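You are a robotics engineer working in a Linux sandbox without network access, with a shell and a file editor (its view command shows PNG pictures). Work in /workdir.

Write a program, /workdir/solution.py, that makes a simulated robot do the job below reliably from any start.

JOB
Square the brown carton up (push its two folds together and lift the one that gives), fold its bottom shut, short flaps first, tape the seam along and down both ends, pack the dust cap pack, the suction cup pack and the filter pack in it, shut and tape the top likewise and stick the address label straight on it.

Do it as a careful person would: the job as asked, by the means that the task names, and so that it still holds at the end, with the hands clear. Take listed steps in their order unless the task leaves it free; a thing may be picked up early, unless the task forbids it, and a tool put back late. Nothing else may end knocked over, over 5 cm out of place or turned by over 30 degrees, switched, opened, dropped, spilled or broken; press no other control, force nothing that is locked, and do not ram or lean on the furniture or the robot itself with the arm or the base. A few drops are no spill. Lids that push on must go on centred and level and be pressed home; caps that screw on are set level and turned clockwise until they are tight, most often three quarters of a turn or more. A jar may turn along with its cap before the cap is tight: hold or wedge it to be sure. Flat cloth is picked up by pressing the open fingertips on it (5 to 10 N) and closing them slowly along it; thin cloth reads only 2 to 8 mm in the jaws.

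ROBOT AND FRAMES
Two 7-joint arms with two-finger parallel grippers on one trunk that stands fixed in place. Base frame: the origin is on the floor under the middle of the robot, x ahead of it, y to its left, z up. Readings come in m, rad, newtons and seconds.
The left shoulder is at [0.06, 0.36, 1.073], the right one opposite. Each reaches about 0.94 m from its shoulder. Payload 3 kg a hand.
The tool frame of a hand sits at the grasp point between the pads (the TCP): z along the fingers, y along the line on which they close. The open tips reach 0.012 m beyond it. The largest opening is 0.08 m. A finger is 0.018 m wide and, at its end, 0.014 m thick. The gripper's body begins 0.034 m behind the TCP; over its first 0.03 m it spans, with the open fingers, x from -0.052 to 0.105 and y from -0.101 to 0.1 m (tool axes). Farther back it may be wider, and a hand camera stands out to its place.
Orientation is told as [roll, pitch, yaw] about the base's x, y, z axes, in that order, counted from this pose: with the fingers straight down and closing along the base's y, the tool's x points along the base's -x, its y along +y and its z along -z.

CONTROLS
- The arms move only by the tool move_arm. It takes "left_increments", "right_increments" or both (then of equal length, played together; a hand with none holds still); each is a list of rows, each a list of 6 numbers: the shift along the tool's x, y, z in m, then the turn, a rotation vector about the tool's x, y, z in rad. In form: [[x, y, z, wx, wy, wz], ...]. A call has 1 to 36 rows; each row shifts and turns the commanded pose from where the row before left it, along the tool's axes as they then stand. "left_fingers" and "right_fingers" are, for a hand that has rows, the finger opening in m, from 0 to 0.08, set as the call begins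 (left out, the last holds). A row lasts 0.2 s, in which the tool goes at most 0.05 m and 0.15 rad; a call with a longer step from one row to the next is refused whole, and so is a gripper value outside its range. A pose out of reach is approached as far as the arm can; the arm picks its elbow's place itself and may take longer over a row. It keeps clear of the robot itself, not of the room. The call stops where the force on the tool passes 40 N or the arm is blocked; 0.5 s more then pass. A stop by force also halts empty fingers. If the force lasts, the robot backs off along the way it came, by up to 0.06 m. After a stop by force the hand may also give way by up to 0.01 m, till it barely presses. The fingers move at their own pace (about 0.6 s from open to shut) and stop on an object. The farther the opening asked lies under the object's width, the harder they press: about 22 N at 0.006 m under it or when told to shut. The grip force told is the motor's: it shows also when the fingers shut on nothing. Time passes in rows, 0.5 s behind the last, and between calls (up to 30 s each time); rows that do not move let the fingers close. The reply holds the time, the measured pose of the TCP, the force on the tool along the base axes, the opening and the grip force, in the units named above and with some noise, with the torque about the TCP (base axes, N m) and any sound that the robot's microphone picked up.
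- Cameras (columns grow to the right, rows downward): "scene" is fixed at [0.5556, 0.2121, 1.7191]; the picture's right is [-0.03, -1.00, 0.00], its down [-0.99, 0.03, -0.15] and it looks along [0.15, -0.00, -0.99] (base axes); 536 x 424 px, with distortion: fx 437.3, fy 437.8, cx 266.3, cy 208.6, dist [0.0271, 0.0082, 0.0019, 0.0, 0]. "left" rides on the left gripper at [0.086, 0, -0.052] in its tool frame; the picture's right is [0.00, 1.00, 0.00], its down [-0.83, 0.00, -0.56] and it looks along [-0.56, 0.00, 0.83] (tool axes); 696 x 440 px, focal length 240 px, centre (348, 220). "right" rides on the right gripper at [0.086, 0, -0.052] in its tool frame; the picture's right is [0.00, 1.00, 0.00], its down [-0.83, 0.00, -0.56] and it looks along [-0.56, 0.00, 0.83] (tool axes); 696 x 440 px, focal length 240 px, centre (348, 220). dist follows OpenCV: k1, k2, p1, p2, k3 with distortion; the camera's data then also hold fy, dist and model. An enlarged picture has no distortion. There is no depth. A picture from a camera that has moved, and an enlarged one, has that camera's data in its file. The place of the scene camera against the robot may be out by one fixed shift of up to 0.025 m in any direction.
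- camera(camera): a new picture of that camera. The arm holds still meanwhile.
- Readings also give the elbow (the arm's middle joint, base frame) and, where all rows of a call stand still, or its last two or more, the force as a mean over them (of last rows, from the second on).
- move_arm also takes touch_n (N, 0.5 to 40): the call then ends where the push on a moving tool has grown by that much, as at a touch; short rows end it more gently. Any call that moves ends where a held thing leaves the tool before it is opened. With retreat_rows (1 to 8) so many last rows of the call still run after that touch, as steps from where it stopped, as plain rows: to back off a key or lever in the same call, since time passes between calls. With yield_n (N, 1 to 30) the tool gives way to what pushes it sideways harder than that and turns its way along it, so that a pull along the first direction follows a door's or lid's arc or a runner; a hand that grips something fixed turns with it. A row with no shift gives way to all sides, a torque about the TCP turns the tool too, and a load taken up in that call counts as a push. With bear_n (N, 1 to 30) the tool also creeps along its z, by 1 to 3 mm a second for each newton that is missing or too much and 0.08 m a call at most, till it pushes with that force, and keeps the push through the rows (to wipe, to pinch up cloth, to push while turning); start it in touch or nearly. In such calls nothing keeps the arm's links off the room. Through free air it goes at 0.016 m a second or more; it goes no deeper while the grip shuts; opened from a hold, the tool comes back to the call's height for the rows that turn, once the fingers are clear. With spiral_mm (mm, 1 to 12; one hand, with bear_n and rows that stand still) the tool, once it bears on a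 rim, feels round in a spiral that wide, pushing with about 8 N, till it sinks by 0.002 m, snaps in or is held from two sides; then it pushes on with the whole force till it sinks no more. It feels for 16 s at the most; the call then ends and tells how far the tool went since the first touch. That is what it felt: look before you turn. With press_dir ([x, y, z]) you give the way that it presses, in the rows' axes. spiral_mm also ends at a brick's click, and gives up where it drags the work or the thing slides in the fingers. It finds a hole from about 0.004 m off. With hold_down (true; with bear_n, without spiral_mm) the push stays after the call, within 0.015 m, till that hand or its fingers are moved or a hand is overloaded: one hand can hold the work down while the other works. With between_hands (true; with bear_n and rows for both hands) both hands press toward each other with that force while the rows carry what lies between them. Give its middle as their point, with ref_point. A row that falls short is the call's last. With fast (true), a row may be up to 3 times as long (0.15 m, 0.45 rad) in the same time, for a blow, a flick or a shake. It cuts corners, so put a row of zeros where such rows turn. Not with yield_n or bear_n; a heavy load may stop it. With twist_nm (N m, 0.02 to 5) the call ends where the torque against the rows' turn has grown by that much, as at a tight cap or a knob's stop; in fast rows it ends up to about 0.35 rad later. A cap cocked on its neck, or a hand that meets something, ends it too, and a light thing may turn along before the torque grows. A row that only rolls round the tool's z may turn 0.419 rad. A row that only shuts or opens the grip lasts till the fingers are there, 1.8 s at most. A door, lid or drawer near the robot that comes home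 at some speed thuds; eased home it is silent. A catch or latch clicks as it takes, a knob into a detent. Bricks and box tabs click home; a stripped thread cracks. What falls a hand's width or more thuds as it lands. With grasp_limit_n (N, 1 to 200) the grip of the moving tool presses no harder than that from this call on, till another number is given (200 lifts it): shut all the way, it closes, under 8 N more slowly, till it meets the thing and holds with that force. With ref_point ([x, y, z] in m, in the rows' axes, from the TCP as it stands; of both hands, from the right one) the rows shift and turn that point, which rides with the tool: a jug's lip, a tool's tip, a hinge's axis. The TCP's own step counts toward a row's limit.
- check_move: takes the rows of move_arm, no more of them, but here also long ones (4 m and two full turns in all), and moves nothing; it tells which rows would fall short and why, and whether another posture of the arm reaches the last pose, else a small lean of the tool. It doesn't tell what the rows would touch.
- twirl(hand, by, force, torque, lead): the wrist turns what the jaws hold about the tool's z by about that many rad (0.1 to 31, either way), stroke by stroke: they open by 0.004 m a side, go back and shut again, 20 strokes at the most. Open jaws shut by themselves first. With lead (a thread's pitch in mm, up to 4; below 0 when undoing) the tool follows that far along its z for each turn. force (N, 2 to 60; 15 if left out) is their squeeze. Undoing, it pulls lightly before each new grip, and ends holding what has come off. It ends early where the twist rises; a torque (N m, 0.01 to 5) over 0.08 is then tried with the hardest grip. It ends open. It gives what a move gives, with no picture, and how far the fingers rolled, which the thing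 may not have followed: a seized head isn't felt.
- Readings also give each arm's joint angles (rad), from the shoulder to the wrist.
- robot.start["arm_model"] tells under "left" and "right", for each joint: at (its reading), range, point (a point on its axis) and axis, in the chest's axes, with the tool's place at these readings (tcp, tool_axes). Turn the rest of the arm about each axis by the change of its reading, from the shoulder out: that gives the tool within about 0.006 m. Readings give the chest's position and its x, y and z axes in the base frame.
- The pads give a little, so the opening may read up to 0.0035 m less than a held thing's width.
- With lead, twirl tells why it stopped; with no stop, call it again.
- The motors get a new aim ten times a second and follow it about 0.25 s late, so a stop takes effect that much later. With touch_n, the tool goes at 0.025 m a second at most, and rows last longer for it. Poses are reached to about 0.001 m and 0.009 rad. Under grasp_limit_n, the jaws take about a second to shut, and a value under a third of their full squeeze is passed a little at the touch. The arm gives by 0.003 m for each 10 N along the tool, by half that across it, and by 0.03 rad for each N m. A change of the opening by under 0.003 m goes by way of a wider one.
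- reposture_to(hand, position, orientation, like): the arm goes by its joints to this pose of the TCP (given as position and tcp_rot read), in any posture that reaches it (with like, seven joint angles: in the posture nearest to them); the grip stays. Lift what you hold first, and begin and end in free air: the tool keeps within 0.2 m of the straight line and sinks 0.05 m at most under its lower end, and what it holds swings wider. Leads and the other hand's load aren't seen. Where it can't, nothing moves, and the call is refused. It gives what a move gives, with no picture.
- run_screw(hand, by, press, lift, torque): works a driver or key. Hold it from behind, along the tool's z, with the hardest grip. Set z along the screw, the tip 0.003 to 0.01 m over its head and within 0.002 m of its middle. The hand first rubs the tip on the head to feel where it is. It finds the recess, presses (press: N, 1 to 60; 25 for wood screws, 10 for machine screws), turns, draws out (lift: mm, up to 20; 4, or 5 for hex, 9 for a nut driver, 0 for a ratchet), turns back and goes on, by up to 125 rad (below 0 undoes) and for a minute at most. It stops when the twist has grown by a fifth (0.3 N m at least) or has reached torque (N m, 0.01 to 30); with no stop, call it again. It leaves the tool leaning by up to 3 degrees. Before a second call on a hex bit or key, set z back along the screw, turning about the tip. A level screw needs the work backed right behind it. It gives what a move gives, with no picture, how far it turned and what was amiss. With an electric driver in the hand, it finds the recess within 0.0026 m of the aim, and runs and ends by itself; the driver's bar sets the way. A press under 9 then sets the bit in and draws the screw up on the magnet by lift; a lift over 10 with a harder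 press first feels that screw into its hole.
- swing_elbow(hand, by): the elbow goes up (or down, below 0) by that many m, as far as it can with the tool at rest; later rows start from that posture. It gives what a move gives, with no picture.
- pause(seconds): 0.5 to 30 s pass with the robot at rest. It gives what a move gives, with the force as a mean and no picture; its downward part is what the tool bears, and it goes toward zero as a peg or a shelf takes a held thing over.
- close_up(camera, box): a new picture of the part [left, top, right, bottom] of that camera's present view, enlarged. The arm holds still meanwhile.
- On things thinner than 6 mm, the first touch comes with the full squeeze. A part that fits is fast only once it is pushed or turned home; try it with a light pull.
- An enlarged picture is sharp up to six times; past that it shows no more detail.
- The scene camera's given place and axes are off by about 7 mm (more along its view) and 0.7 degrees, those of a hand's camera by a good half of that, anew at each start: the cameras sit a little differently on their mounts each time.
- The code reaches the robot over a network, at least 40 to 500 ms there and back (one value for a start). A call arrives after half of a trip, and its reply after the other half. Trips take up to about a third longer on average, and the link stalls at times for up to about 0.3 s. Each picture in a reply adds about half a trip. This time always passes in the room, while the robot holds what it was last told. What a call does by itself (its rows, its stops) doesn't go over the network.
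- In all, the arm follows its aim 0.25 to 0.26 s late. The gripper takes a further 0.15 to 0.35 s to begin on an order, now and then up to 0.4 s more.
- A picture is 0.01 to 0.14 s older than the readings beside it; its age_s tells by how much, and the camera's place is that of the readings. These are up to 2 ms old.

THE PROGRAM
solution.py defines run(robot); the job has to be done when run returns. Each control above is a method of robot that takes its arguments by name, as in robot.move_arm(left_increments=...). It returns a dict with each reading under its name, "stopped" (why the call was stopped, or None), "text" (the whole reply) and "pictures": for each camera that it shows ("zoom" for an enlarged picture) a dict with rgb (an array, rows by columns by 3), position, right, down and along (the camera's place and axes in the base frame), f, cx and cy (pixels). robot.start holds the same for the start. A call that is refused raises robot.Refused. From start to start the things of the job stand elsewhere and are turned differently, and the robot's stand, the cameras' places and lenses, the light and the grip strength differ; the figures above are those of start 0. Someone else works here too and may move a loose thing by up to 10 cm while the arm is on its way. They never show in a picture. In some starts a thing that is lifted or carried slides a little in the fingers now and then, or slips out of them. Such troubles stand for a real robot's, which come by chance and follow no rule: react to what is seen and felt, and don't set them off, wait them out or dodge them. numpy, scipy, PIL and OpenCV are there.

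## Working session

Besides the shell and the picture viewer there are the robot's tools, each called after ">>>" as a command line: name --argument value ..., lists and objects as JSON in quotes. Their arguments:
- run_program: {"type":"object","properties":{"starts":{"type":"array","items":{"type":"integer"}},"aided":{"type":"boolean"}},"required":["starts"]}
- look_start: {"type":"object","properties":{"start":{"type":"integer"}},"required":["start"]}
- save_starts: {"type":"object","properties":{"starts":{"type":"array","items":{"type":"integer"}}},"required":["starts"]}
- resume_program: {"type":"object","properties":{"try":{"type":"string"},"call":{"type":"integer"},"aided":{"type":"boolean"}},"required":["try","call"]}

Start 0 reads:
time_s: 0.0
left_position: [0.4383, 0.435, 1.0707]
left_tcp_rot: [0.0, 0.0, 0.0]
left_wrist_force: [0.0, 0.8, -0.5]
left_wrist_torque: [0.0, 0.01, 0.0]
left_finger_gap: 0.0799
left_grip_force: 0.1
left_joint angles: [-0.25, -0.499, 0.049, 2.571, 0.028, 1.07, -0.22]
left_elbow: [-0.014, 0.3399, 1.3896]
right_position: [0.4794, -0.0761, 0.9875]
right_tcp_rot: [0.0, 0.0, 0.0]
right_wrist_force: [0.4, 0.3, -0.7]
right_wrist_torque: [0.0, -0.02, -0.03]
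right_finger_gap: 0.0798
right_grip_force: 0.0
right_joint angles: [0.515, -0.014, 0.08, 2.318, 0.002, 0.838, 0.595]
right_elbow: [0.1272, -0.3148, 1.3877]
chest position: [-0.0002, -0.0002, 1.0731]
chest axes: [[1.0, -0.0004, 0.0], [0.0004, 1.0, 0.0], [0.0, 0.0, 1.0]]
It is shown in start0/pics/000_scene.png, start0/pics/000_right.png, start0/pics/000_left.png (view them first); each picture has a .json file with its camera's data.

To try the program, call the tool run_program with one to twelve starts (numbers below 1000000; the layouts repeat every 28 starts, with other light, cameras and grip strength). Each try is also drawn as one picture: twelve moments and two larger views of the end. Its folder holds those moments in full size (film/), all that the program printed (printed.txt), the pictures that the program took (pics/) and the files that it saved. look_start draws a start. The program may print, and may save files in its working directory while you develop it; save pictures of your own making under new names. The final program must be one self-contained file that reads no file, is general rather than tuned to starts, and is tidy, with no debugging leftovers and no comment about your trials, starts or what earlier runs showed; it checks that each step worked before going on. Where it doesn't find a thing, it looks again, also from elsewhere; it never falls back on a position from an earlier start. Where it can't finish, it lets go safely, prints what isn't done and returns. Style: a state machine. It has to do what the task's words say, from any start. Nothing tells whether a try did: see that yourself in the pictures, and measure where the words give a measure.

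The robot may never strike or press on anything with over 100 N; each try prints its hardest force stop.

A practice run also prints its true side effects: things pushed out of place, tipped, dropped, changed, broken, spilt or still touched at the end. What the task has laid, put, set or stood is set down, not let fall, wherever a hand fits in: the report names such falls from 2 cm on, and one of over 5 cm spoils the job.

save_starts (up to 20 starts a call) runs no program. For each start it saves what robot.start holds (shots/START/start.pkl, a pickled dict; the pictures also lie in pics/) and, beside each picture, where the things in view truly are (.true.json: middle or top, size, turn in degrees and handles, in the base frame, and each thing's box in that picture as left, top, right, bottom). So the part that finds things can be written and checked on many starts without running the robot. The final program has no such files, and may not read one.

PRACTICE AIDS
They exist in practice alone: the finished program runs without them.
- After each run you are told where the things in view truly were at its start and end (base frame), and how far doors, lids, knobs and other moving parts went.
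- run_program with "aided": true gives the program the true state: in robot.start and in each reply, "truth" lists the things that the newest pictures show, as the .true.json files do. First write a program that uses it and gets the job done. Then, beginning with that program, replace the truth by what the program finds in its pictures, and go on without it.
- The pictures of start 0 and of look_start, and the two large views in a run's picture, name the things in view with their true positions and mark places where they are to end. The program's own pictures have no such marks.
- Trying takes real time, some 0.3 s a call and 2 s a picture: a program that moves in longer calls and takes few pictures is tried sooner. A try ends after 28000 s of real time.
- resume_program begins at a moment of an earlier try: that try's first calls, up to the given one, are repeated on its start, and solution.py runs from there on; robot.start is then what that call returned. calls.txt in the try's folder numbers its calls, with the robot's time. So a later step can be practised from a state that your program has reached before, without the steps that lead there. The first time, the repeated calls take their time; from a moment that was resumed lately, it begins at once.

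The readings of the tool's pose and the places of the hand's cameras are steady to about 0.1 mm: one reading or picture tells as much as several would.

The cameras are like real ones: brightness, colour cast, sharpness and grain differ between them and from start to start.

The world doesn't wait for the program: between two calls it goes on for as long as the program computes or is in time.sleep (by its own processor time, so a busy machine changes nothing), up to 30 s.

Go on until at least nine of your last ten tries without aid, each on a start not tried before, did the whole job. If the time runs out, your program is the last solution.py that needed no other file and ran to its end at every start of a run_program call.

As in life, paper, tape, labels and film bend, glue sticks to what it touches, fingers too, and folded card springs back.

```bash
cd /workdir && ls -laR . | head -50 && cat start0/pics/*.json && nproc && free -g && python3 --version
```

```text
.:
total 16
drwxr-xr-x  4 agent agent 4096 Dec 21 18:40 .
drwxr-xr-x 22 root  root  4096 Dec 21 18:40 ..
drwxr-xr-x  2 agent agent 4096 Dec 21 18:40 pics
drwxr-xr-x  3 agent agent 4096 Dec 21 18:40 start0

./pics:
total 8
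drwxr-xr-x 2 agent agent 4096 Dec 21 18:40 .
drwxr-xr-x 4 agent agent 4096 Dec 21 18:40 ..

./start0:
total 12
drwxr-xr-x 3 agent agent 4096 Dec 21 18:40 .
drwxr-xr-x 4 agent agent 4096 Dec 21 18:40 ..
drwxr-xr-x 2 agent agent 4096 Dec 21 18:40 pics

./start0/pics:
total 996
drwxr-xr-x 2 agent agent   4096 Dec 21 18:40 .
drwxr-xr-x 3 agent agent   4096 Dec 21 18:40 ..
-rw-r--r-- 1 agent agent    194 Jan  1  1970 000_left.json
-rw-r--r-- 1 agent agent 353692 Jan  1  1970 000_left.png
-rw-r--r-- 1 agent agent    196 Jan  1  1970 000_right.json
-rw-r--r-- 1 agent agent 347199 Jan  1  1970 000_right.png
-rw-r--r-- 1 agent agent    273 Jan  1  1970 000_scene.json
-rw-r--r-- 1 agent agent 291376 Jan  1  1970 000_scene.png
{"position": [0.3528, 0.4354, 1.1228], "right": [0.001, 1.0, 0.0014], "down": [0.8268, -0.0017, 0.5625], "along": [0.5625, 0.0005, -0.8268], "f": 240.1, "cx": 348.0, "cy": 220.0, "age_s": 0.044}{"position": [0.3926, -0.0766, 1.0397], "right": [0.0009, 1.0, 0.0014], "down": [0.8269, -0.0015, 0.5624], "along": [0.5624, 0.0007, -0.8269], "f": 240.1, "cx": 348.0, "cy": 220.0, "age_s": 0.042}{"position": [0.5556, 0.2121, 1.7191], "right": [-0.0277, -0.9996, 0.0], "down": [-0.9885, 0.0274, -0.1488], "along": [0.1488, -0.0041, -0.9889], "f": 437.3, "cx": 266.3, "cy": 208.6, "fy": 437.8, "dist": [0.0271, 0.0082, 0.0019, 0.0, 0], "model": "radial", "age_s": 0.079}2
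               total        used        free      shared  buff/cache   available
Mem:               3           0           3           0           0           3
Swap:              0           0           0
Python 3.13.15
```

View /workdir/start0/pics/000_scene.png

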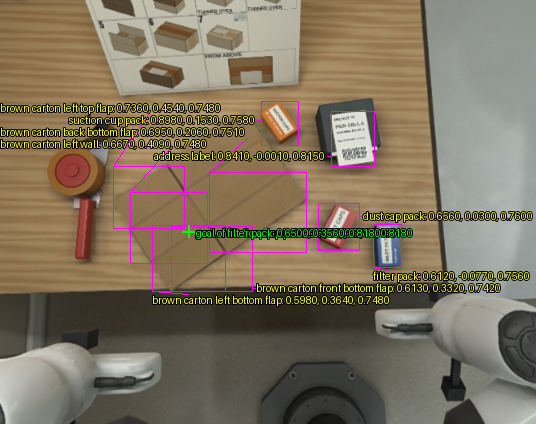

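View /workdir/start0/pics/000_right.png

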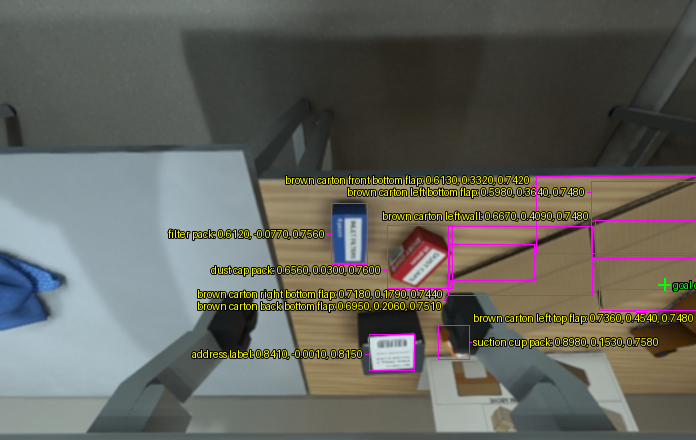

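View /workdir/start0/pics/000_left.png

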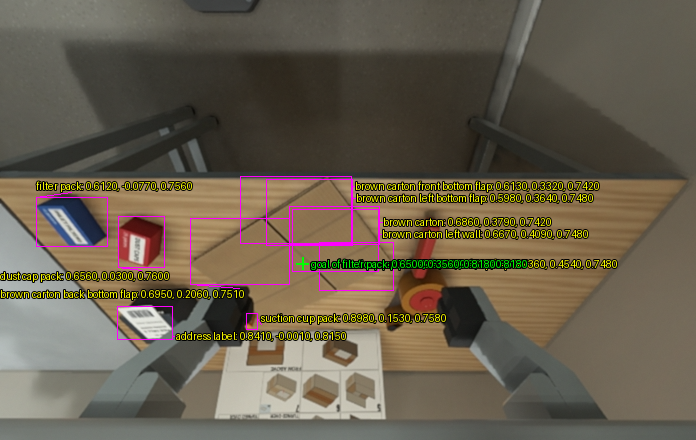

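>>> save_starts --starts '[0,1,2,3,4,5,6,7,8,9,10,11,12,13]'

```text
shots/0: start.pkl, pics/000_scene.true.json, pics/000_right.true.json, pics/000_left.true.json
shots/1: start.pkl, pics/000_scene.true.json, pics/000_right.true.json, pics/000_left.true.json
shots/2: start.pkl, pics/000_scene.true.json, pics/000_right.true.json, pics/000_left.true.json
shots/3: start.pkl, pics/000_scene.true.json, pics/000_right.true.json, pics/000_left.true.json
shots/4: start.pkl, pics/000_scene.true.json, pics/000_right.true.json, pics/000_left.true.json
shots/5: start.pkl, pics/000_scene.true.json, pics/000_right.true.json, pics/000_left.true.json
shots/6: start.pkl, pics/000_scene.true.json, pics/000_right.true.json, pics/000_left.true.json
shots/7: start.pkl, pics/000_scene.true.json, pics/000_right.true.json, pics/000_left.true.json
shots/8: start.pkl, pics/000_scene.true.json, pics/000_right.true.json, pics/000_left.true.json
shots/9: start.pkl, pics/000_scene.true.json, pics/000_right.true.json, pics/000_left.true.json
shots/10: start.pkl, pics/000_scene.true.json, pics/000_right.true.json, pics/000_left.true.json
shots/11: start.pkl, pics/000_scene.true.json, pics/000_right.true.json, pics/000_left.true.json
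shots/12: start.pkl, pics/000_scene.true.json, pics/000_right.true.json, pics/000_left.true.json
shots/13: start.pkl, pics/000_scene.true.json, pics/000_right.true.json, pics/000_left.true.json
```

```bash
cd /workdir && ls -R shots/0 && python3 -c "
import json
d=json.load(open('shots/0/pics/000_scene.true.json'))
print(json.dumps(d,indent=0)[:200])
for x in (d if isinstance(d,list) else d.items()): print(x)
import pickle
s=pickle.load(open('shots/0/start.pkl','rb'))
for k,v in s.items():
    if k!='pictures': print(k,':',v)
for k,v in s['pictures'].items():
    print(k,{a:(b if a!='rgb' else b.shape) for a,b in v.items()})
"
```

```text
shots/0:
pics
start.pkl

shots/0/pics:
000_left.json
000_left.png
000_left.true.json
000_right.json
000_right.png
000_right.true.json
000_scene.json
000_scene.png
000_scene.true.json
{
"time_s": 0.0,
"things": [
{
"name": "brown carton",
"centre": [
0.686,
0.379,
0.742
],
"size": [
0.22,
0.096,
0.004
],
"yaw": -57.0,
"tilt": 0,
"foot_top_z": [
0.74,
0.743
]
},
{
"name": "dust cap 
('time_s', 0.0)
('things', [{'name': 'brown carton', 'centre': [0.686, 0.379, 0.742], 'size': [0.22, 0.096, 0.004], 'yaw': -57.0, 'tilt': 0, 'foot_top_z': [0.74, 0.743]}, {'name': 'dust cap pack', 'centre': [0.656, 0.03, 0.76], 'size': [0.085, 0.052, 0.04], 'yaw': -29.0, 'tilt': 0, 'foot_top_z': [0.74, 0.78], 'box': [318, 203, 359, 250]}, {'name': 'brown carton inside', 'top': [0.65, 0.356, 0.818], 'size': [0.208, 0.138], 'yaw': -57.0}, {'name': 'suction cup pack', 'centre': [0.898, 0.153, 0.758], 'size': [0.08, 0.05, 0.036], 'yaw': -148.0, 'tilt': 0, 'foot_top_z': [0.74, 0.776], 'box': [261, 101, 298, 145]}, {'name': 'filter pack', 'centre': [0.612, -0.077, 0.756], 'size': [0.09, 0.048, 0.032], 'yaw': 0.0, 'tilt': 0, 'foot_top_z': [0.74, 0.772], 'box': [373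, 224, 401, 267]}, {'name': 'address label', 'centre': [0.841, -0.001, 0.815], 'size': [0.076, 0.114, 0.0], 'yaw': -83.0, 'tilt': 0, 'foot_top_z': [0.814, 0.816], 'box': [331, 111, 374, 166]}, {'name': 'brown carton left bottom flap', 'centre': [0.598, 0.364, 0.748], 'handles': [[0.586, 0.327, 0.749]], 'moves': 'turns', 'axis': [0.55, -0.84, 0.03], 'pivot': [0.629, 0.384, 0.748], 'now': 0.0, 'shut_open': [90.0, 0.0], 'box': [152, 225, 225, 291]}, {'name': 'brown carton front bottom flap', 'centre': [0.613, 0.332, 0.742], 'handles': [[0.569, 0.346, 0.742]], 'moves': 'turns', 'axis': [-0.55, 0.84, 0.0], 'pivot': [0.645, 0.353, 0.742], 'now': 0.0, 'shut_open': [90.0, 0.0], 'box': [171, 226, 252, 291]}, {'name': 'brown carton left wall', 'centre': [0.667, 0.409, 0.748], 'moves': 'turns', 'axis': [-0.84, -0.55, 0.0], 'pivot': [0.708, 0.346, 0.749], 'now': 2.0, 'shut_open': [90.0, 0.0], 'box': [130, 192, 207, 263]}, {'name': 'brown carton right bottom flap', 'centre': [0.718, 0.179, 0.744], 'handles': [[0.68, 0.183, 0.744]], 'moves': 'turns', 'axis': [-0.55, 0.84, -0.03], 'pivot': [0.75, 0.2, 0.744], 'now': -0.0, 'shut_open': [90.0, 0.0]}, {'name': 'brown carton back bottom flap', 'centre': [0.695, 0.206, 0.751], 'handles': [[0.69, 0.16, 0.751]], 'moves': 'turns', 'axis': [0.55, -0.84, 0.0], 'pivot': [0.727, 0.227, 0.751], 'now': 0.0, 'shut_open': [90.0, 0.0], 'box': [209, 172, 306, 252]}, {'name': 'brown carton left top flap', 'centre': [0.736, 0.454, 0.748], 'handles': [[0.761, 0.47, 0.748]], 'moves': 'turns', 'axis': [-0.55, 0.84, -0.03], 'pivot': [0.704, 0.433, 0.748], 'now': 0.0, 'shut_open': [90.0, 0.0], 'box': [113, 166, 184, 228]}])
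stopped : None
text : time_s: 0.0
left_position: [0.4383, 0.435, 1.0707]
left_tcp_rot: [0.0, 0.0, 0.0]
left_wrist_force: [0.0, 0.8, -0.5]
left_wrist_torque: [0.0, 0.01, 0.0]
left_finger_gap: 0.0799
left_grip_force: 0.1
left_joint angles: [-0.25, -0.499, 0.049, 2.571, 0.028, 1.07, -0.22]
left_elbow: [-0.014, 0.3399, 1.3896]
right_position: [0.4794, -0.0761, 0.9875]
right_tcp_rot: [0.0, 0.0, 0.0]
right_wrist_force: [0.4, 0.3, -0.7]
right_wrist_torque: [0.0, -0.02, -0.03]
right_finger_gap: 0.0798
right_grip_force: 0.0
right_joint angles: [0.515, -0.014, 0.08, 2.318, 0.002, 0.838, 0.595]
right_elbow: [0.1272, -0.3148, 1.3877]
chest position: [-0.0002, -0.0002, 1.0731]
chest axes: [[1.0, -0.0004, 0.0], [0.0004, 1.0, 0.0], [0.0, 0.0, 1.0]]
time_s : 0.0
left_position : [0.4383, 0.435, 1.0707]
left_tcp_rot : [0.0, 0.0, 0.0]
left_wrist_force : [0.0, 0.8, -0.5]
left_wrist_torque : [0.0, 0.01, 0.0]
left_finger_gap : 0.0799
left_grip_force : 0.1
left_joint angles : [-0.25, -0.499, 0.049, 2.571, 0.028, 1.07, -0.22]
left_elbow : [-0.014, 0.3399, 1.3896]
right_position : [0.4794, -0.0761, 0.9875]
right_tcp_rot : [0.0, 0.0, 0.0]
right_wrist_force : [0.4, 0.3, -0.7]
right_wrist_torque : [0.0, -0.02, -0.03]
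right_finger_gap : 0.0798
right_grip_force : 0.0
right_joint angles : [0.515, -0.014, 0.08, 2.318, 0.002, 0.838, 0.595]
right_elbow : [0.1272, -0.3148, 1.3877]
chest position : [-0.0002, -0.0002, 1.0731]
chest axes : [[1.0, -0.0004, 0.0], [0.0004, 1.0, 0.0], [0.0, 0.0, 1.0]]
arm_model : {'left': {'at': [-0.24976, -0.49916, 0.04957, 2.57104, 0.02705, 1.06936, -0.21974], 'range': [[-2.86234, 2.86234], [-1.72788, 1.72788], [-2.86234, 2.86234], [0.10472, 3.03687], [-2.86234, 2.86234], [-0.57596, 3.12414], [-3.64774, 2.07694]], 'point': [[0.06, 0.36, 0.0], [0.06, 0.36, 0.0], [-0.0866, 0.3226, 0.2774], [-0.0155, 0.3365, 0.3169], [0.3524, 0.4162, 0.2046], [0.3524, 0.4162, 0.2046], [0.4383, 0.4353, 0.0976]], 'axis': [[0.0, 0.0, -1.0], [-0.2472, 0.969, 0.0], [0.4638, 0.1183, -0.878], [-0.2047, 0.9785, 0.0238], [-0.8559, -0.1907, 0.4807], [-0.2175, 0.9761, 0.0], [0.0001, 0.0, 1.0]], 'slides': [False, False, False, False, False, False, False], 'tcp': [0.4382, 0.4353, -0.0024], 'tool_axes': [[-1.0, 0.0004, 0.0001], [0.0004, 1.0, 0.0], [-0.0001, 0.0, -1.0]]}, 'right': {'at': [0.51557, -0.01466, 0.08011, 2.3185, 0.00157, 0.83758, 0.59498], 'range': [[-2.86234, 2.86234], [-1.72788, 1.72788], [-2.86234, 2.86234], [0.10472, 3.03687], [-2.86234, 2.86234], [-0.57596, 3.12414], [-3.64774, 2.07694]], 'point': [[0.06, -0.36, 0.0], [0.06, -0.36, 0.0], [0.0559, -0.3623, 0.316], [0.1242, -0.316, 0.3172], [0.4063, -0.1252, 0.1215], [0.4063, -0.1252, 0.1215], [0.4792, -0.0759, 0.0145]], 'axis': [[0.0, 0.0, 1.0], [-0.493, 0.87, 0.0], [-0.0128, -0.0073, 0.9999], [-0.561, 0.8278, -0.0012], [0.6156, 0.4162, -0.6692], [-0.5601, 0.8284, 0.0], [0.0001, 0.0, -1.0]], 'slides': [False, False, False, False, False, False, False], 'tcp': [0.4792, -0.0759, -0.0855], 'tool_axes': [[-1.0, 0.0004, -0.0001], [0.0003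, 1.0, 0.0], [0.0001, 0.0, -1.0]]}}
scene {'position': array([0.5556, 0.2121, 1.7191]), 'right': array([-0.0277, -0.9996,  0.    ]), 'down': array([-0.9885,  0.0274, -0.1488]), 'along': array([ 0.1488, -0.0041, -0.9889]), 'f': 437.3, 'cx': 266.3, 'cy': 208.6, 'fy': 437.8, 'dist': array([0.0271, 0.0082, 0.0019, 0.    , 0.    ]), 'model': 'radial', 'age_s': 0.079, 'rgb': (424, 536, 3)}
right {'position': array([ 0.3926, -0.0766,  1.0397]), 'right': array([9.0e-04, 1.0e+00, 1.4e-03]), 'down': array([ 0.8269, -0.0015,  0.5624]), 'along': array([ 5.624e-01,  7.000e-04, -8.269e-01]), 'f': 240.1, 'cx': 348.0, 'cy': 220.0, 'age_s': 0.042, 'rgb': (440, 696, 3)}
left {'position': array([0.3528, 0.4354, 1.1228]), 'right': array([0.001 , 1.    , 0.0014]), 'down': array([ 0.8268, -0.0017,  0.5625]), 'along': array([ 5.625e-01,  5.000e-04, -8.268e-01]), 'f': 240.1, 'cx': 348.0, 'cy': 220.0, 'age_s': 0.044, 'rgb': (440, 696, 3)}
```

>>> save_starts --starts '[14,15,16,17,18,19,20,21,22,23,24,25,26,27]'

```text
shots/14: start.pkl, pics/000_scene.true.json, pics/000_right.true.json, pics/000_left.true.json
shots/15: start.pkl, pics/000_scene.true.json, pics/000_right.true.json, pics/000_left.true.json
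shots/16: start.pkl, pics/000_scene.true.json, pics/000_right.true.json, pics/000_left.true.json
shots/17: start.pkl, pics/000_scene.true.json, pics/000_right.true.json, pics/000_left.true.json
shots/18: start.pkl, pics/000_scene.true.json, pics/000_right.true.json, pics/000_left.true.json
shots/19: start.pkl, pics/000_scene.true.json, pics/000_right.true.json, pics/000_left.true.json
shots/20: start.pkl, pics/000_scene.true.json, pics/000_right.true.json, pics/000_left.true.json
shots/21: start.pkl, pics/000_scene.true.json, pics/000_right.true.json, pics/000_left.true.json
shots/22: start.pkl, pics/000_scene.true.json, pics/000_right.true.json, pics/000_left.true.json
shots/23: start.pkl, pics/000_scene.true.json, pics/000_right.true.json, pics/000_left.true.json
shots/24: start.pkl, pics/000_scene.true.json, pics/000_right.true.json, pics/000_left.true.json
shots/25: start.pkl, pics/000_scene.true.json, pics/000_right.true.json, pics/000_left.true.json
shots/26: start.pkl, pics/000_scene.true.json, pics/000_right.true.json, pics/000_left.true.json
shots/27: start.pkl, pics/000_scene.true.json, pics/000_right.true.json, pics/000_left.true.json
```

```bash
cd /workdir && mkdir -p view && python3 -c "
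import pickle, numpy as np, cv2
ims=[]
for i in range(28):
    s=pickle.load(open(f'shots/{i}/start.pkl','rb'))
    im=s['pictures']['scene']['rgb'].copy()
    cv2.putText(im,str(i),(5,30),0,1,(255,255,0),2)
    ims.append(im)
print([im.shape for im in ims])
for k in range(0,28,12):
    sub=ims[k:k+12]
    while len(sub)<12: sub.append(np.zeros_like(ims[0]))
    sub=[cv2.resize(x,(536,424)) for x in sub]
    g=np.vstack([np.hstack(sub[r*4:r*4+4]) for r in range(3)])
    cv2.imwrite(f'view/starts{k}.png',g[:,:,::-1])
"
```

```text
[(424, 536, 3), (424, 536, 3), (424, 536, 3), (424, 536, 3), (424, 536, 3), (424, 536, 3), (424, 536, 3), (424, 536, 3), (424, 536, 3), (424, 536, 3), (424, 536, 3), (424, 536, 3), (424, 536, 3), (424, 536, 3), (424, 536, 3), (424, 536, 3), (424, 536, 3), (424, 536, 3), (424, 536, 3), (424, 536, 3), (424, 536, 3), (424, 536, 3), (424, 536, 3), (424, 536, 3), (424, 536, 3), (424, 536, 3), (424, 536, 3), (424, 536, 3)]
```

View /workdir/view/starts0.png

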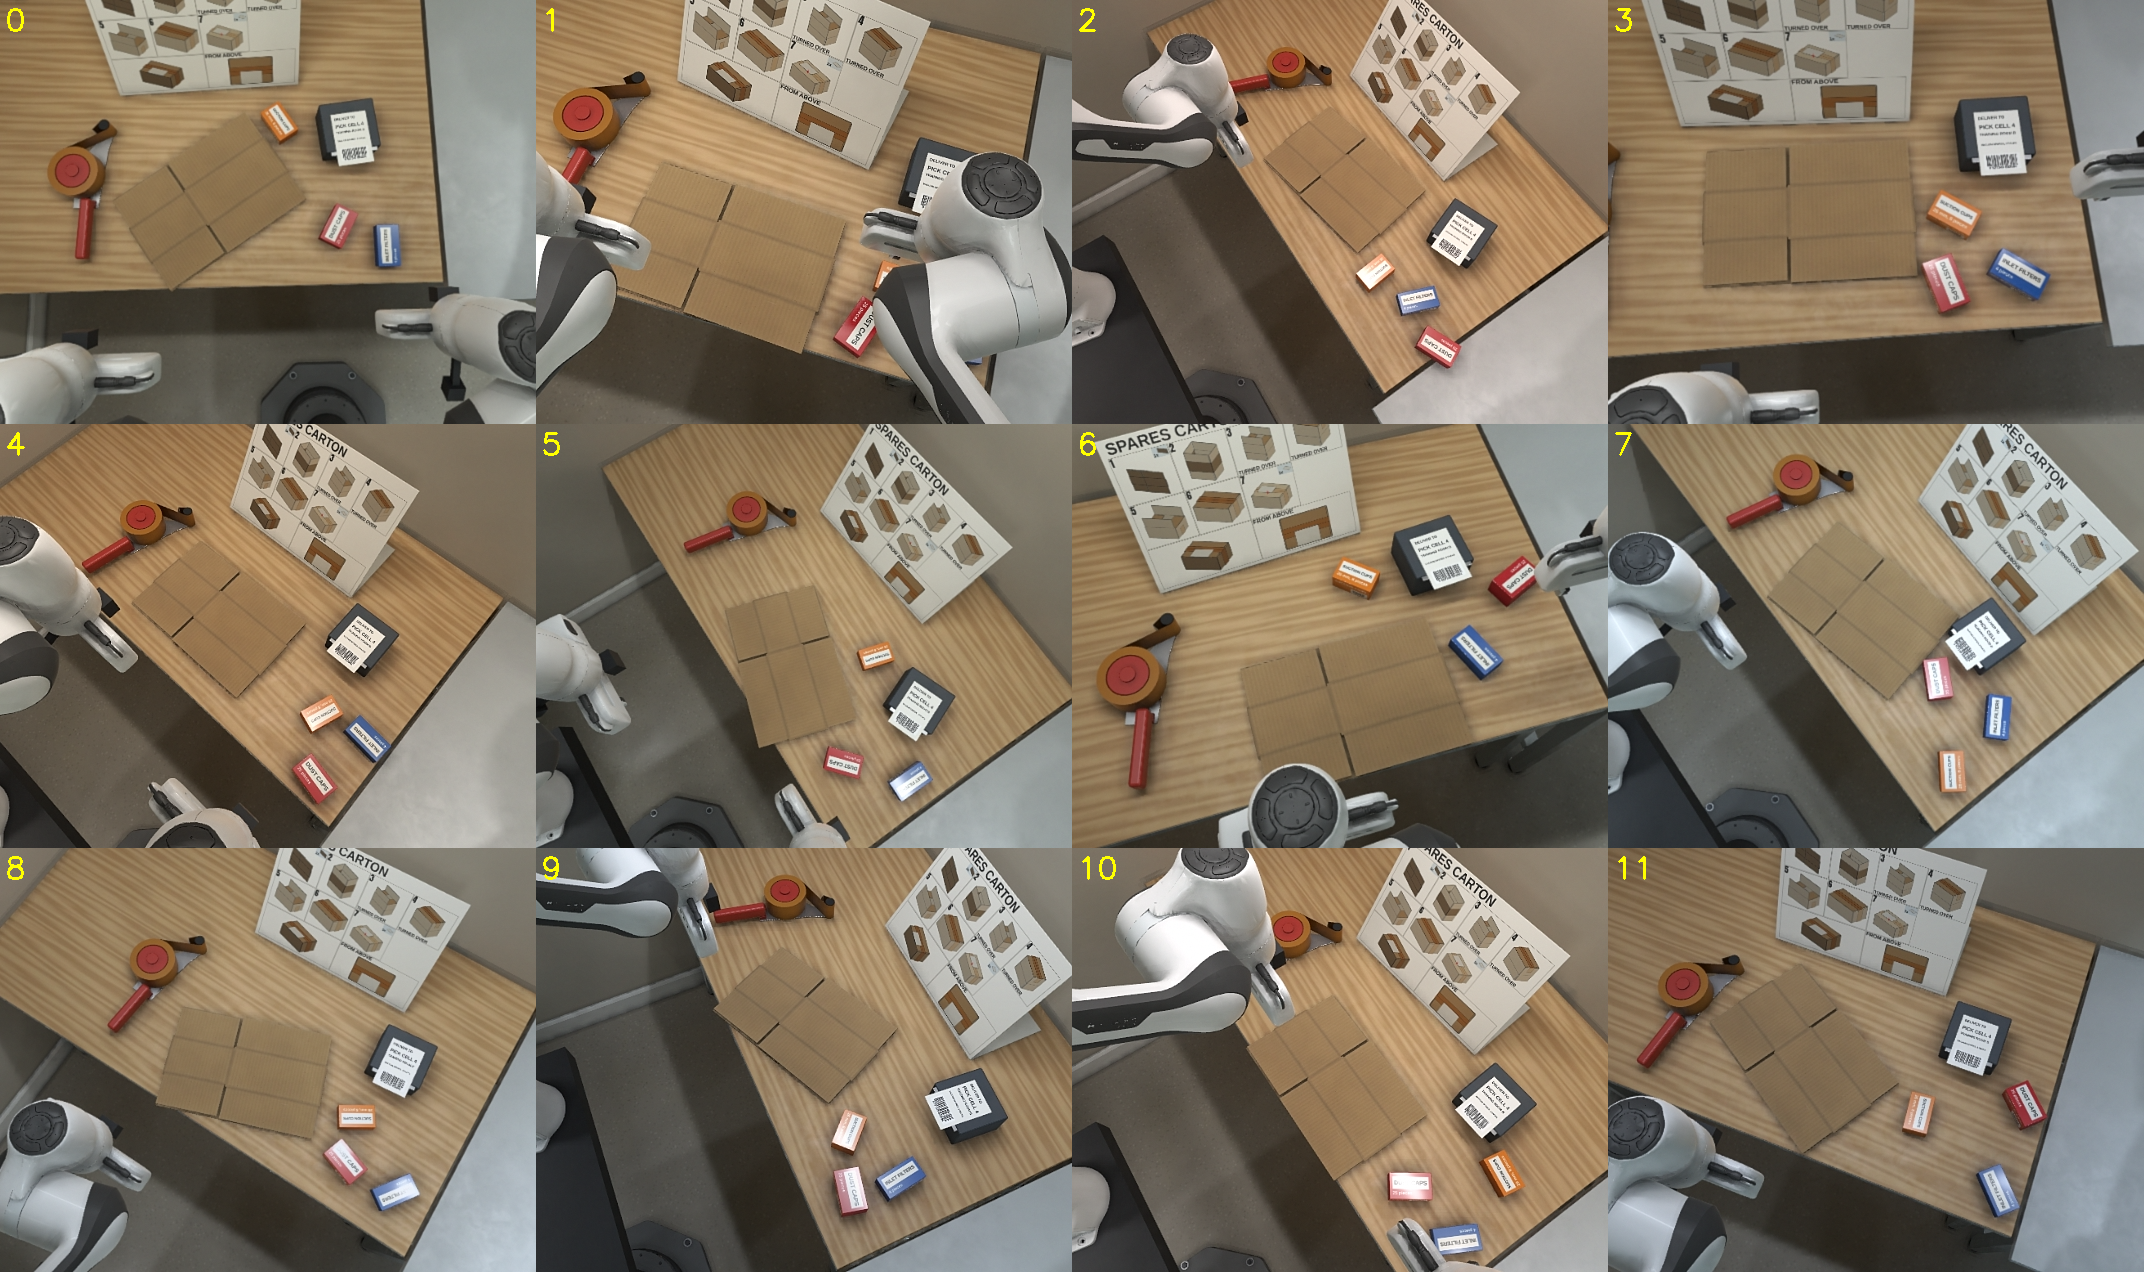

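View /workdir/view/starts12.png

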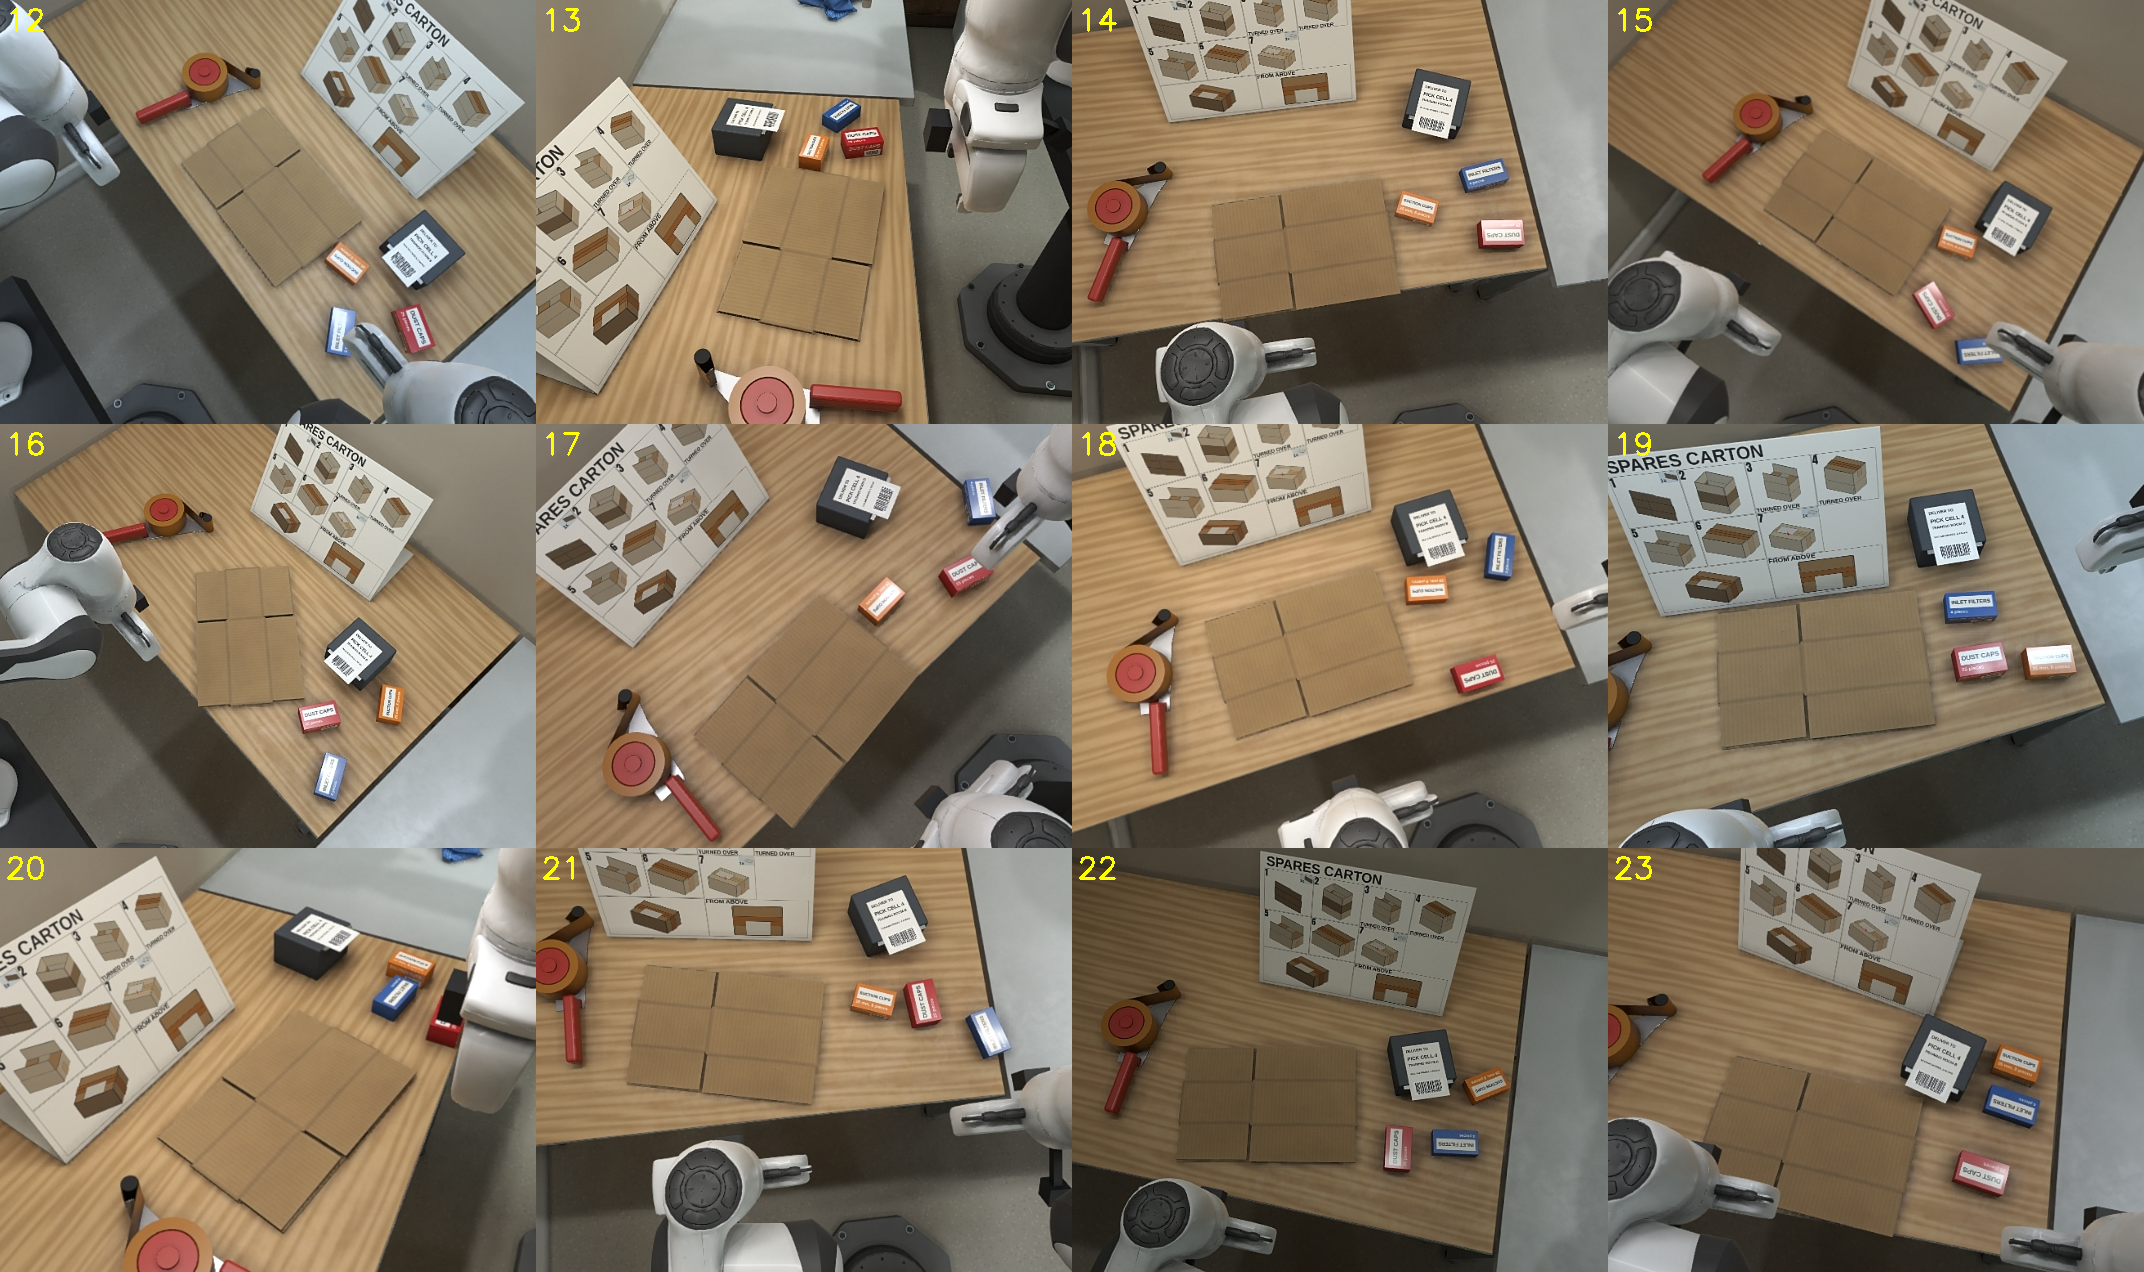

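```bash
cd /workdir && python3 -c "
import json,pickle
names=set()
for i in range(28):
    T={}
    for c in ['scene','left','right']:
        d=json.load(open(f'shots/{i}/pics/000_{c}.true.json'))
        for x in d['things']: T[x['name']]=x
    names|=set(T)
    s=pickle.load(open(f'shots/{i}/start.pkl','rb'))
    def f(n):
        x=T.get(n)
        if not x: return n+' none'
        return '%s %s %s'%(x.get('centre'),x.get('yaw'),'' if i else x.get('size'))
    print(i,'C',f('brown carton'),T['brown carton']['size'],'|D',f('dust cap pack'),'|S',f('suction cup pack'),'|F',f('filter pack'),'|L',f('address label'))
    print('    L',s['left_position'],s['left_tcp_rot'],'R',s['right_position'],s['right_tcp_rot'],'cam',s['pictures']['scene']['position'],s['pictures']['scene']['f'], s['chest position'])
print(names)
"; python3 -c "
import json
for c in ['scene','left','right']:
    d=json.load(open(f'/workdir/shots/3/pics/000_{c}.true.json'))
    print(c)
    for x in d['things']: print(x)
"
```

```text
0 C [0.686, 0.379, 0.742] -57.0 [0.22, 0.096, 0.004] [0.22, 0.096, 0.004] |D [0.656, 0.03, 0.76] -29.0 [0.085, 0.052, 0.04] |S [0.898, 0.153, 0.758] -148.0 [0.08, 0.05, 0.036] |F [0.612, -0.077, 0.756] 0.0 [0.09, 0.048, 0.032] |L [0.841, -0.001, 0.815] -83.0 [0.076, 0.114, 0.0]
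    L [0.4383, 0.435, 1.0707] [0.0, 0.0, 0.0] R [0.4794, -0.0761, 0.9875] [0.0, 0.0, 0.0] cam [0.5556 0.2121 1.7191] 437.3 [-0.0002, -0.0002, 1.0731]
scene
{'name': 'dust cap pack', 'centre': [0.608, 0.06, 0.76], 'size': [0.085, 0.052, 0.04], 'yaw': -164.0, 'tilt': 0, 'foot_top_z': [0.74, 0.78], 'box': [312, 253, 363, 314]}
{'name': 'brown carton inside', 'top': [0.712, 0.36, 0.818], 'size': [0.208, 0.138], 'yaw': -91.0}
{'name': 'suction cup pack', 'centre': [0.726, 0.033, 0.758], 'size': [0.08, 0.05, 0.036], 'yaw': -123.0, 'tilt': 0, 'foot_top_z': [0.74, 0.776], 'box': [318, 190, 374, 241]}
{'name': 'filter pack', 'centre': [0.616, -0.065, 0.756], 'size': [0.09, 0.048, 0.032], 'yaw': -125.0, 'tilt': 0, 'foot_top_z': [0.74, 0.772], 'box': [378, 248, 443, 301]}
{'name': 'address label', 'centre': [0.833, -0.049, 0.815], 'size': [0.076, 0.114, 0.0], 'yaw': -90.0, 'tilt': 0, 'foot_top_z': [0.814, 0.816], 'box': [366, 110, 418, 176]}
{'name': 'label feeder', 'centre': [0.859, -0.049, 0.777], 'size': [0.12, 0.118, 0.075], 'yaw': -90.0, 'tilt': 0, 'foot_top_z': [0.74, 0.815], 'box': [345, 96, 428, 172]}
{'name': 'brown carton front bottom flap', 'centre': [0.667, 0.361, 0.742], 'handles': [[0.638, 0.397, 0.742]], 'moves': 'turns', 'axis': [0.01, 1.0, 0.0], 'pivot': [0.706, 0.36, 0.742], 'now': 0.0, 'shut_open': [90.0, 0.0], 'box': [95, 240, 221, 288]}
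{'name': 'brown carton left bottom flap', 'centre': [0.672, 0.396, 0.748], 'handles': [[0.642, 0.372, 0.749]], 'moves': 'turns', 'axis': [-0.01, -1.0, 0.03], 'pivot': [0.71, 0.395, 0.748], 'now': 0.0, 'shut_open': [90.0, 0.0], 'box': [95, 236, 180, 286]}
{'name': 'brown carton back bottom flap', 'centre': [0.665, 0.211, 0.751], 'handles': [[0.635, 0.176, 0.751]], 'moves': 'turns', 'axis': [-0.01, -1.0, 0.0], 'pivot': [0.704, 0.21, 0.751], 'now': 0.0, 'shut_open': [90.0, 0.0], 'box': [182, 232, 310, 283]}
{'name': 'brown carton right bottom flap', 'centre': [0.669, 0.176, 0.744], 'handles': [[0.639, 0.2, 0.744]], 'moves': 'turns', 'axis': [0.01, 1.0, -0.03], 'pivot': [0.707, 0.175, 0.744], 'now': -0.0, 'shut_open': [90.0, 0.0]}
{'name': 'brown carton left wall', 'centre': [0.754, 0.395, 0.748], 'moves': 'turns', 'axis': [-1.0, 0.01, 0.0], 'pivot': [0.753, 0.32, 0.749], 'now': 2.0, 'shut_open': [90.0, 0.0], 'box': [94, 187, 181, 242]}
{'name': 'brown carton back wall', 'centre': [0.752, 0.21, 0.751], 'moves': 'turns', 'axis': [-1.0, 0.01, 0.0], 'pivot': [0.75, 0.1, 0.749], 'now': 178.0, 'shut_open': [90.0, 0.0], 'box': [179, 178, 309, 240]}
{'name': 'brown carton right wall', 'centre': [0.751, 0.174, 0.744], 'moves': 'turns', 'axis': [-1.0, 0.01, 0.0], 'pivot': [0.752, 0.25, 0.743], 'now': 2.0, 'shut_open': [90.0, 0.0]}
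left
{'name': 'dust cap pack', 'centre': [0.608, 0.06, 0.76], 'size': [0.085, 0.052, 0.04], 'yaw': -164.0, 'tilt': 0, 'foot_top_z': [0.74, 0.78], 'box': [127, 208, 202, 268]}
{'name': 'brown carton inside', 'top': [0.712, 0.36, 0.818], 'size': [0.208, 0.138], 'yaw': -91.0}
{'name': 'suction cup pack', 'centre': [0.726, 0.033, 0.758], 'size': [0.08, 0.05, 0.036], 'yaw': -123.0, 'tilt': 0, 'foot_top_z': [0.74, 0.776], 'box': [149, 266, 208, 308]}
{'name': 'filter pack', 'centre': [0.616, -0.065, 0.756], 'size': [0.09, 0.048, 0.032], 'yaw': -125.0, 'tilt': 0, 'foot_top_z': [0.74, 0.772], 'box': [55, 213, 135, 267]}
{'name': 'address label', 'centre': [0.833, -0.049, 0.815], 'size': [0.076, 0.114, 0.0], 'yaw': -90.0, 'tilt': 0, 'foot_top_z': [0.814, 0.816], 'box': [107, 328, 161, 360]}
{'name': 'label feeder', 'centre': [0.859, -0.049, 0.777], 'size': [0.12, 0.118, 0.075], 'yaw': -90.0, 'tilt': 0, 'foot_top_z': [0.74, 0.815], 'box': [107, 306, 192, 365]}
{'name': 'brown carton front bottom flap', 'centre': [0.667, 0.361, 0.742], 'handles': [[0.638, 0.397, 0.742]], 'moves': 'turns', 'axis': [0.01, 1.0, 0.0], 'pivot': [0.706, 0.36, 0.742], 'now': 0.0, 'shut_open': [90.0, 0.0], 'box': [289, 241, 409, 273]}
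{'name': 'brown carton left bottom flap', 'centre': [0.672, 0.396, 0.748], 'handles': [[0.642, 0.372, 0.749]], 'moves': 'turns', 'axis': [-0.01, -1.0, 0.03], 'pivot': [0.71, 0.395, 0.748], 'now': 0.0, 'shut_open': [90.0, 0.0], 'box': [328, 245, 409, 278]}
{'name': 'brown carton back bottom flap', 'centre': [0.665, 0.211, 0.751], 'handles': [[0.635, 0.176, 0.751]], 'moves': 'turns', 'axis': [-0.01, -1.0, 0.0], 'pivot': [0.704, 0.21, 0.751], 'now': 0.0, 'shut_open': [90.0, 0.0], 'box': [201, 243, 326, 276]}
{'name': 'brown carton right bottom flap', 'centre': [0.669, 0.176, 0.744], 'handles': [[0.639, 0.2, 0.744]], 'moves': 'turns', 'axis': [0.01, 1.0, -0.03], 'pivot': [0.707, 0.175, 0.744], 'now': -0.0, 'shut_open': [90.0, 0.0], 'box': [224, 243, 286, 244]}
{'name': 'brown carton left wall', 'centre': [0.754, 0.395, 0.748], 'moves': 'turns', 'axis': [-1.0, 0.01, 0.0], 'pivot': [0.753, 0.32, 0.749], 'now': 2.0, 'shut_open': [90.0, 0.0], 'box': [328, 275, 405, 306]}
{'name': 'brown carton back wall', 'centre': [0.752, 0.21, 0.751], 'moves': 'turns', 'axis': [-1.0, 0.01, 0.0], 'pivot': [0.75, 0.1, 0.749], 'now': 178.0, 'shut_open': [90.0, 0.0], 'box': [212, 274, 330, 308]}
{'name': 'brown carton right wall', 'centre': [0.751, 0.174, 0.744], 'moves': 'turns', 'axis': [-1.0, 0.01, 0.0], 'pivot': [0.752, 0.25, 0.743], 'now': 2.0, 'shut_open': [90.0, 0.0]}
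right
{'name': 'dust cap pack', 'centre': [0.608, 0.06, 0.76], 'size': [0.085, 0.052, 0.04], 'yaw': -164.0, 'tilt': 0, 'foot_top_z': [0.74, 0.78], 'box': [500, 21, 581, 123]}
{'name': 'brown carton inside', 'top': [0.712, 0.36, 0.818], 'size': [0.208, 0.138], 'yaw': -91.0}
{'name': 'suction cup pack', 'centre': [0.726, 0.033, 0.758], 'size': [0.08, 0.05, 0.036], 'yaw': -123.0, 'tilt': 0, 'foot_top_z': [0.74, 0.776], 'box': [443, 138, 518, 202]}
{'name': 'filter pack', 'centre': [0.616, -0.065, 0.756], 'size': [0.09, 0.048, 0.032], 'yaw': -125.0, 'tilt': 0, 'foot_top_z': [0.74, 0.772], 'box': [381, 36, 470, 126]}
{'name': 'address label', 'centre': [0.833, -0.049, 0.815], 'size': [0.076, 0.114, 0.0], 'yaw': -90.0, 'tilt': 0, 'foot_top_z': [0.814, 0.816], 'box': [391, 222, 455, 280]}
{'name': 'label feeder', 'centre': [0.859, -0.049, 0.777], 'size': [0.12, 0.118, 0.075], 'yaw': -90.0, 'tilt': 0, 'foot_top_z': [0.74, 0.815], 'box': [373, 213, 463, 290]}
{'name': 'brown carton front bottom flap', 'centre': [0.667, 0.361, 0.742], 'handles': [[0.638, 0.397, 0.742]], 'moves': 'turns', 'axis': [0.01, 1.0, 0.0], 'pivot': [0.706, 0.36, 0.742], 'now': 0.0, 'shut_open': [90.0, 0.0], 'box': [670, 92, 696, 152]}
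{'name': 'brown carton left bottom flap', 'centre': [0.672, 0.396, 0.748], 'handles': [[0.642, 0.372, 0.749]], 'moves': 'turns', 'axis': [-0.01, -1.0, 0.03], 'pivot': [0.71, 0.395, 0.748], 'now': 0.0, 'shut_open': [90.0, 0.0], 'box': [685, 141, 696, 157]}
{'name': 'brown carton back bottom flap', 'centre': [0.665, 0.211, 0.751], 'handles': [[0.635, 0.176, 0.751]], 'moves': 'turns', 'axis': [-0.01, -1.0, 0.0], 'pivot': [0.704, 0.21, 0.751], 'now': 0.0, 'shut_open': [90.0, 0.0], 'box': [532, 92, 696, 154]}
{'name': 'brown carton right bottom flap', 'centre': [0.669, 0.176, 0.744], 'handles': [[0.639, 0.2, 0.744]], 'moves': 'turns', 'axis': [0.01, 1.0, -0.03], 'pivot': [0.707, 0.175, 0.744], 'now': -0.0, 'shut_open': [90.0, 0.0], 'box': [530, 115, 548, 152]}
{'name': 'brown carton left wall', 'centre': [0.754, 0.395, 0.748], 'moves': 'turns', 'axis': [-1.0, 0.01, 0.0], 'pivot': [0.753, 0.32, 0.749], 'now': 2.0, 'shut_open': [90.0, 0.0], 'box': [641, 156, 696, 210]}
{'name': 'brown carton back wall', 'centre': [0.752, 0.21, 0.751], 'moves': 'turns', 'axis': [-1.0, 0.01, 0.0], 'pivot': [0.75, 0.1, 0.749], 'now': 178.0, 'shut_open': [90.0, 0.0], 'box': [504, 152, 686, 212]}
{'name': 'brown carton right wall', 'centre': [0.751, 0.174, 0.744], 'moves': 'turns', 'axis': [-1.0, 0.01, 0.0], 'pivot': [0.752, 0.25, 0.743], 'now': 2.0, 'shut_open': [90.0, 0.0], 'box': [503, 154, 528, 208]}Traceback (most recent call last):
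  File "<string>", line 15, in <module>
    print(i,'C',f('brown carton'),T['brown carton']['size'],'|D',f('dust cap pack'),'|S',f('suction cup pack'),'|F',f('filter pack'),'|L',f('address label'))
                                  ~^^^^^^^^^^^^^^^^
KeyError: 'brown carton'
```

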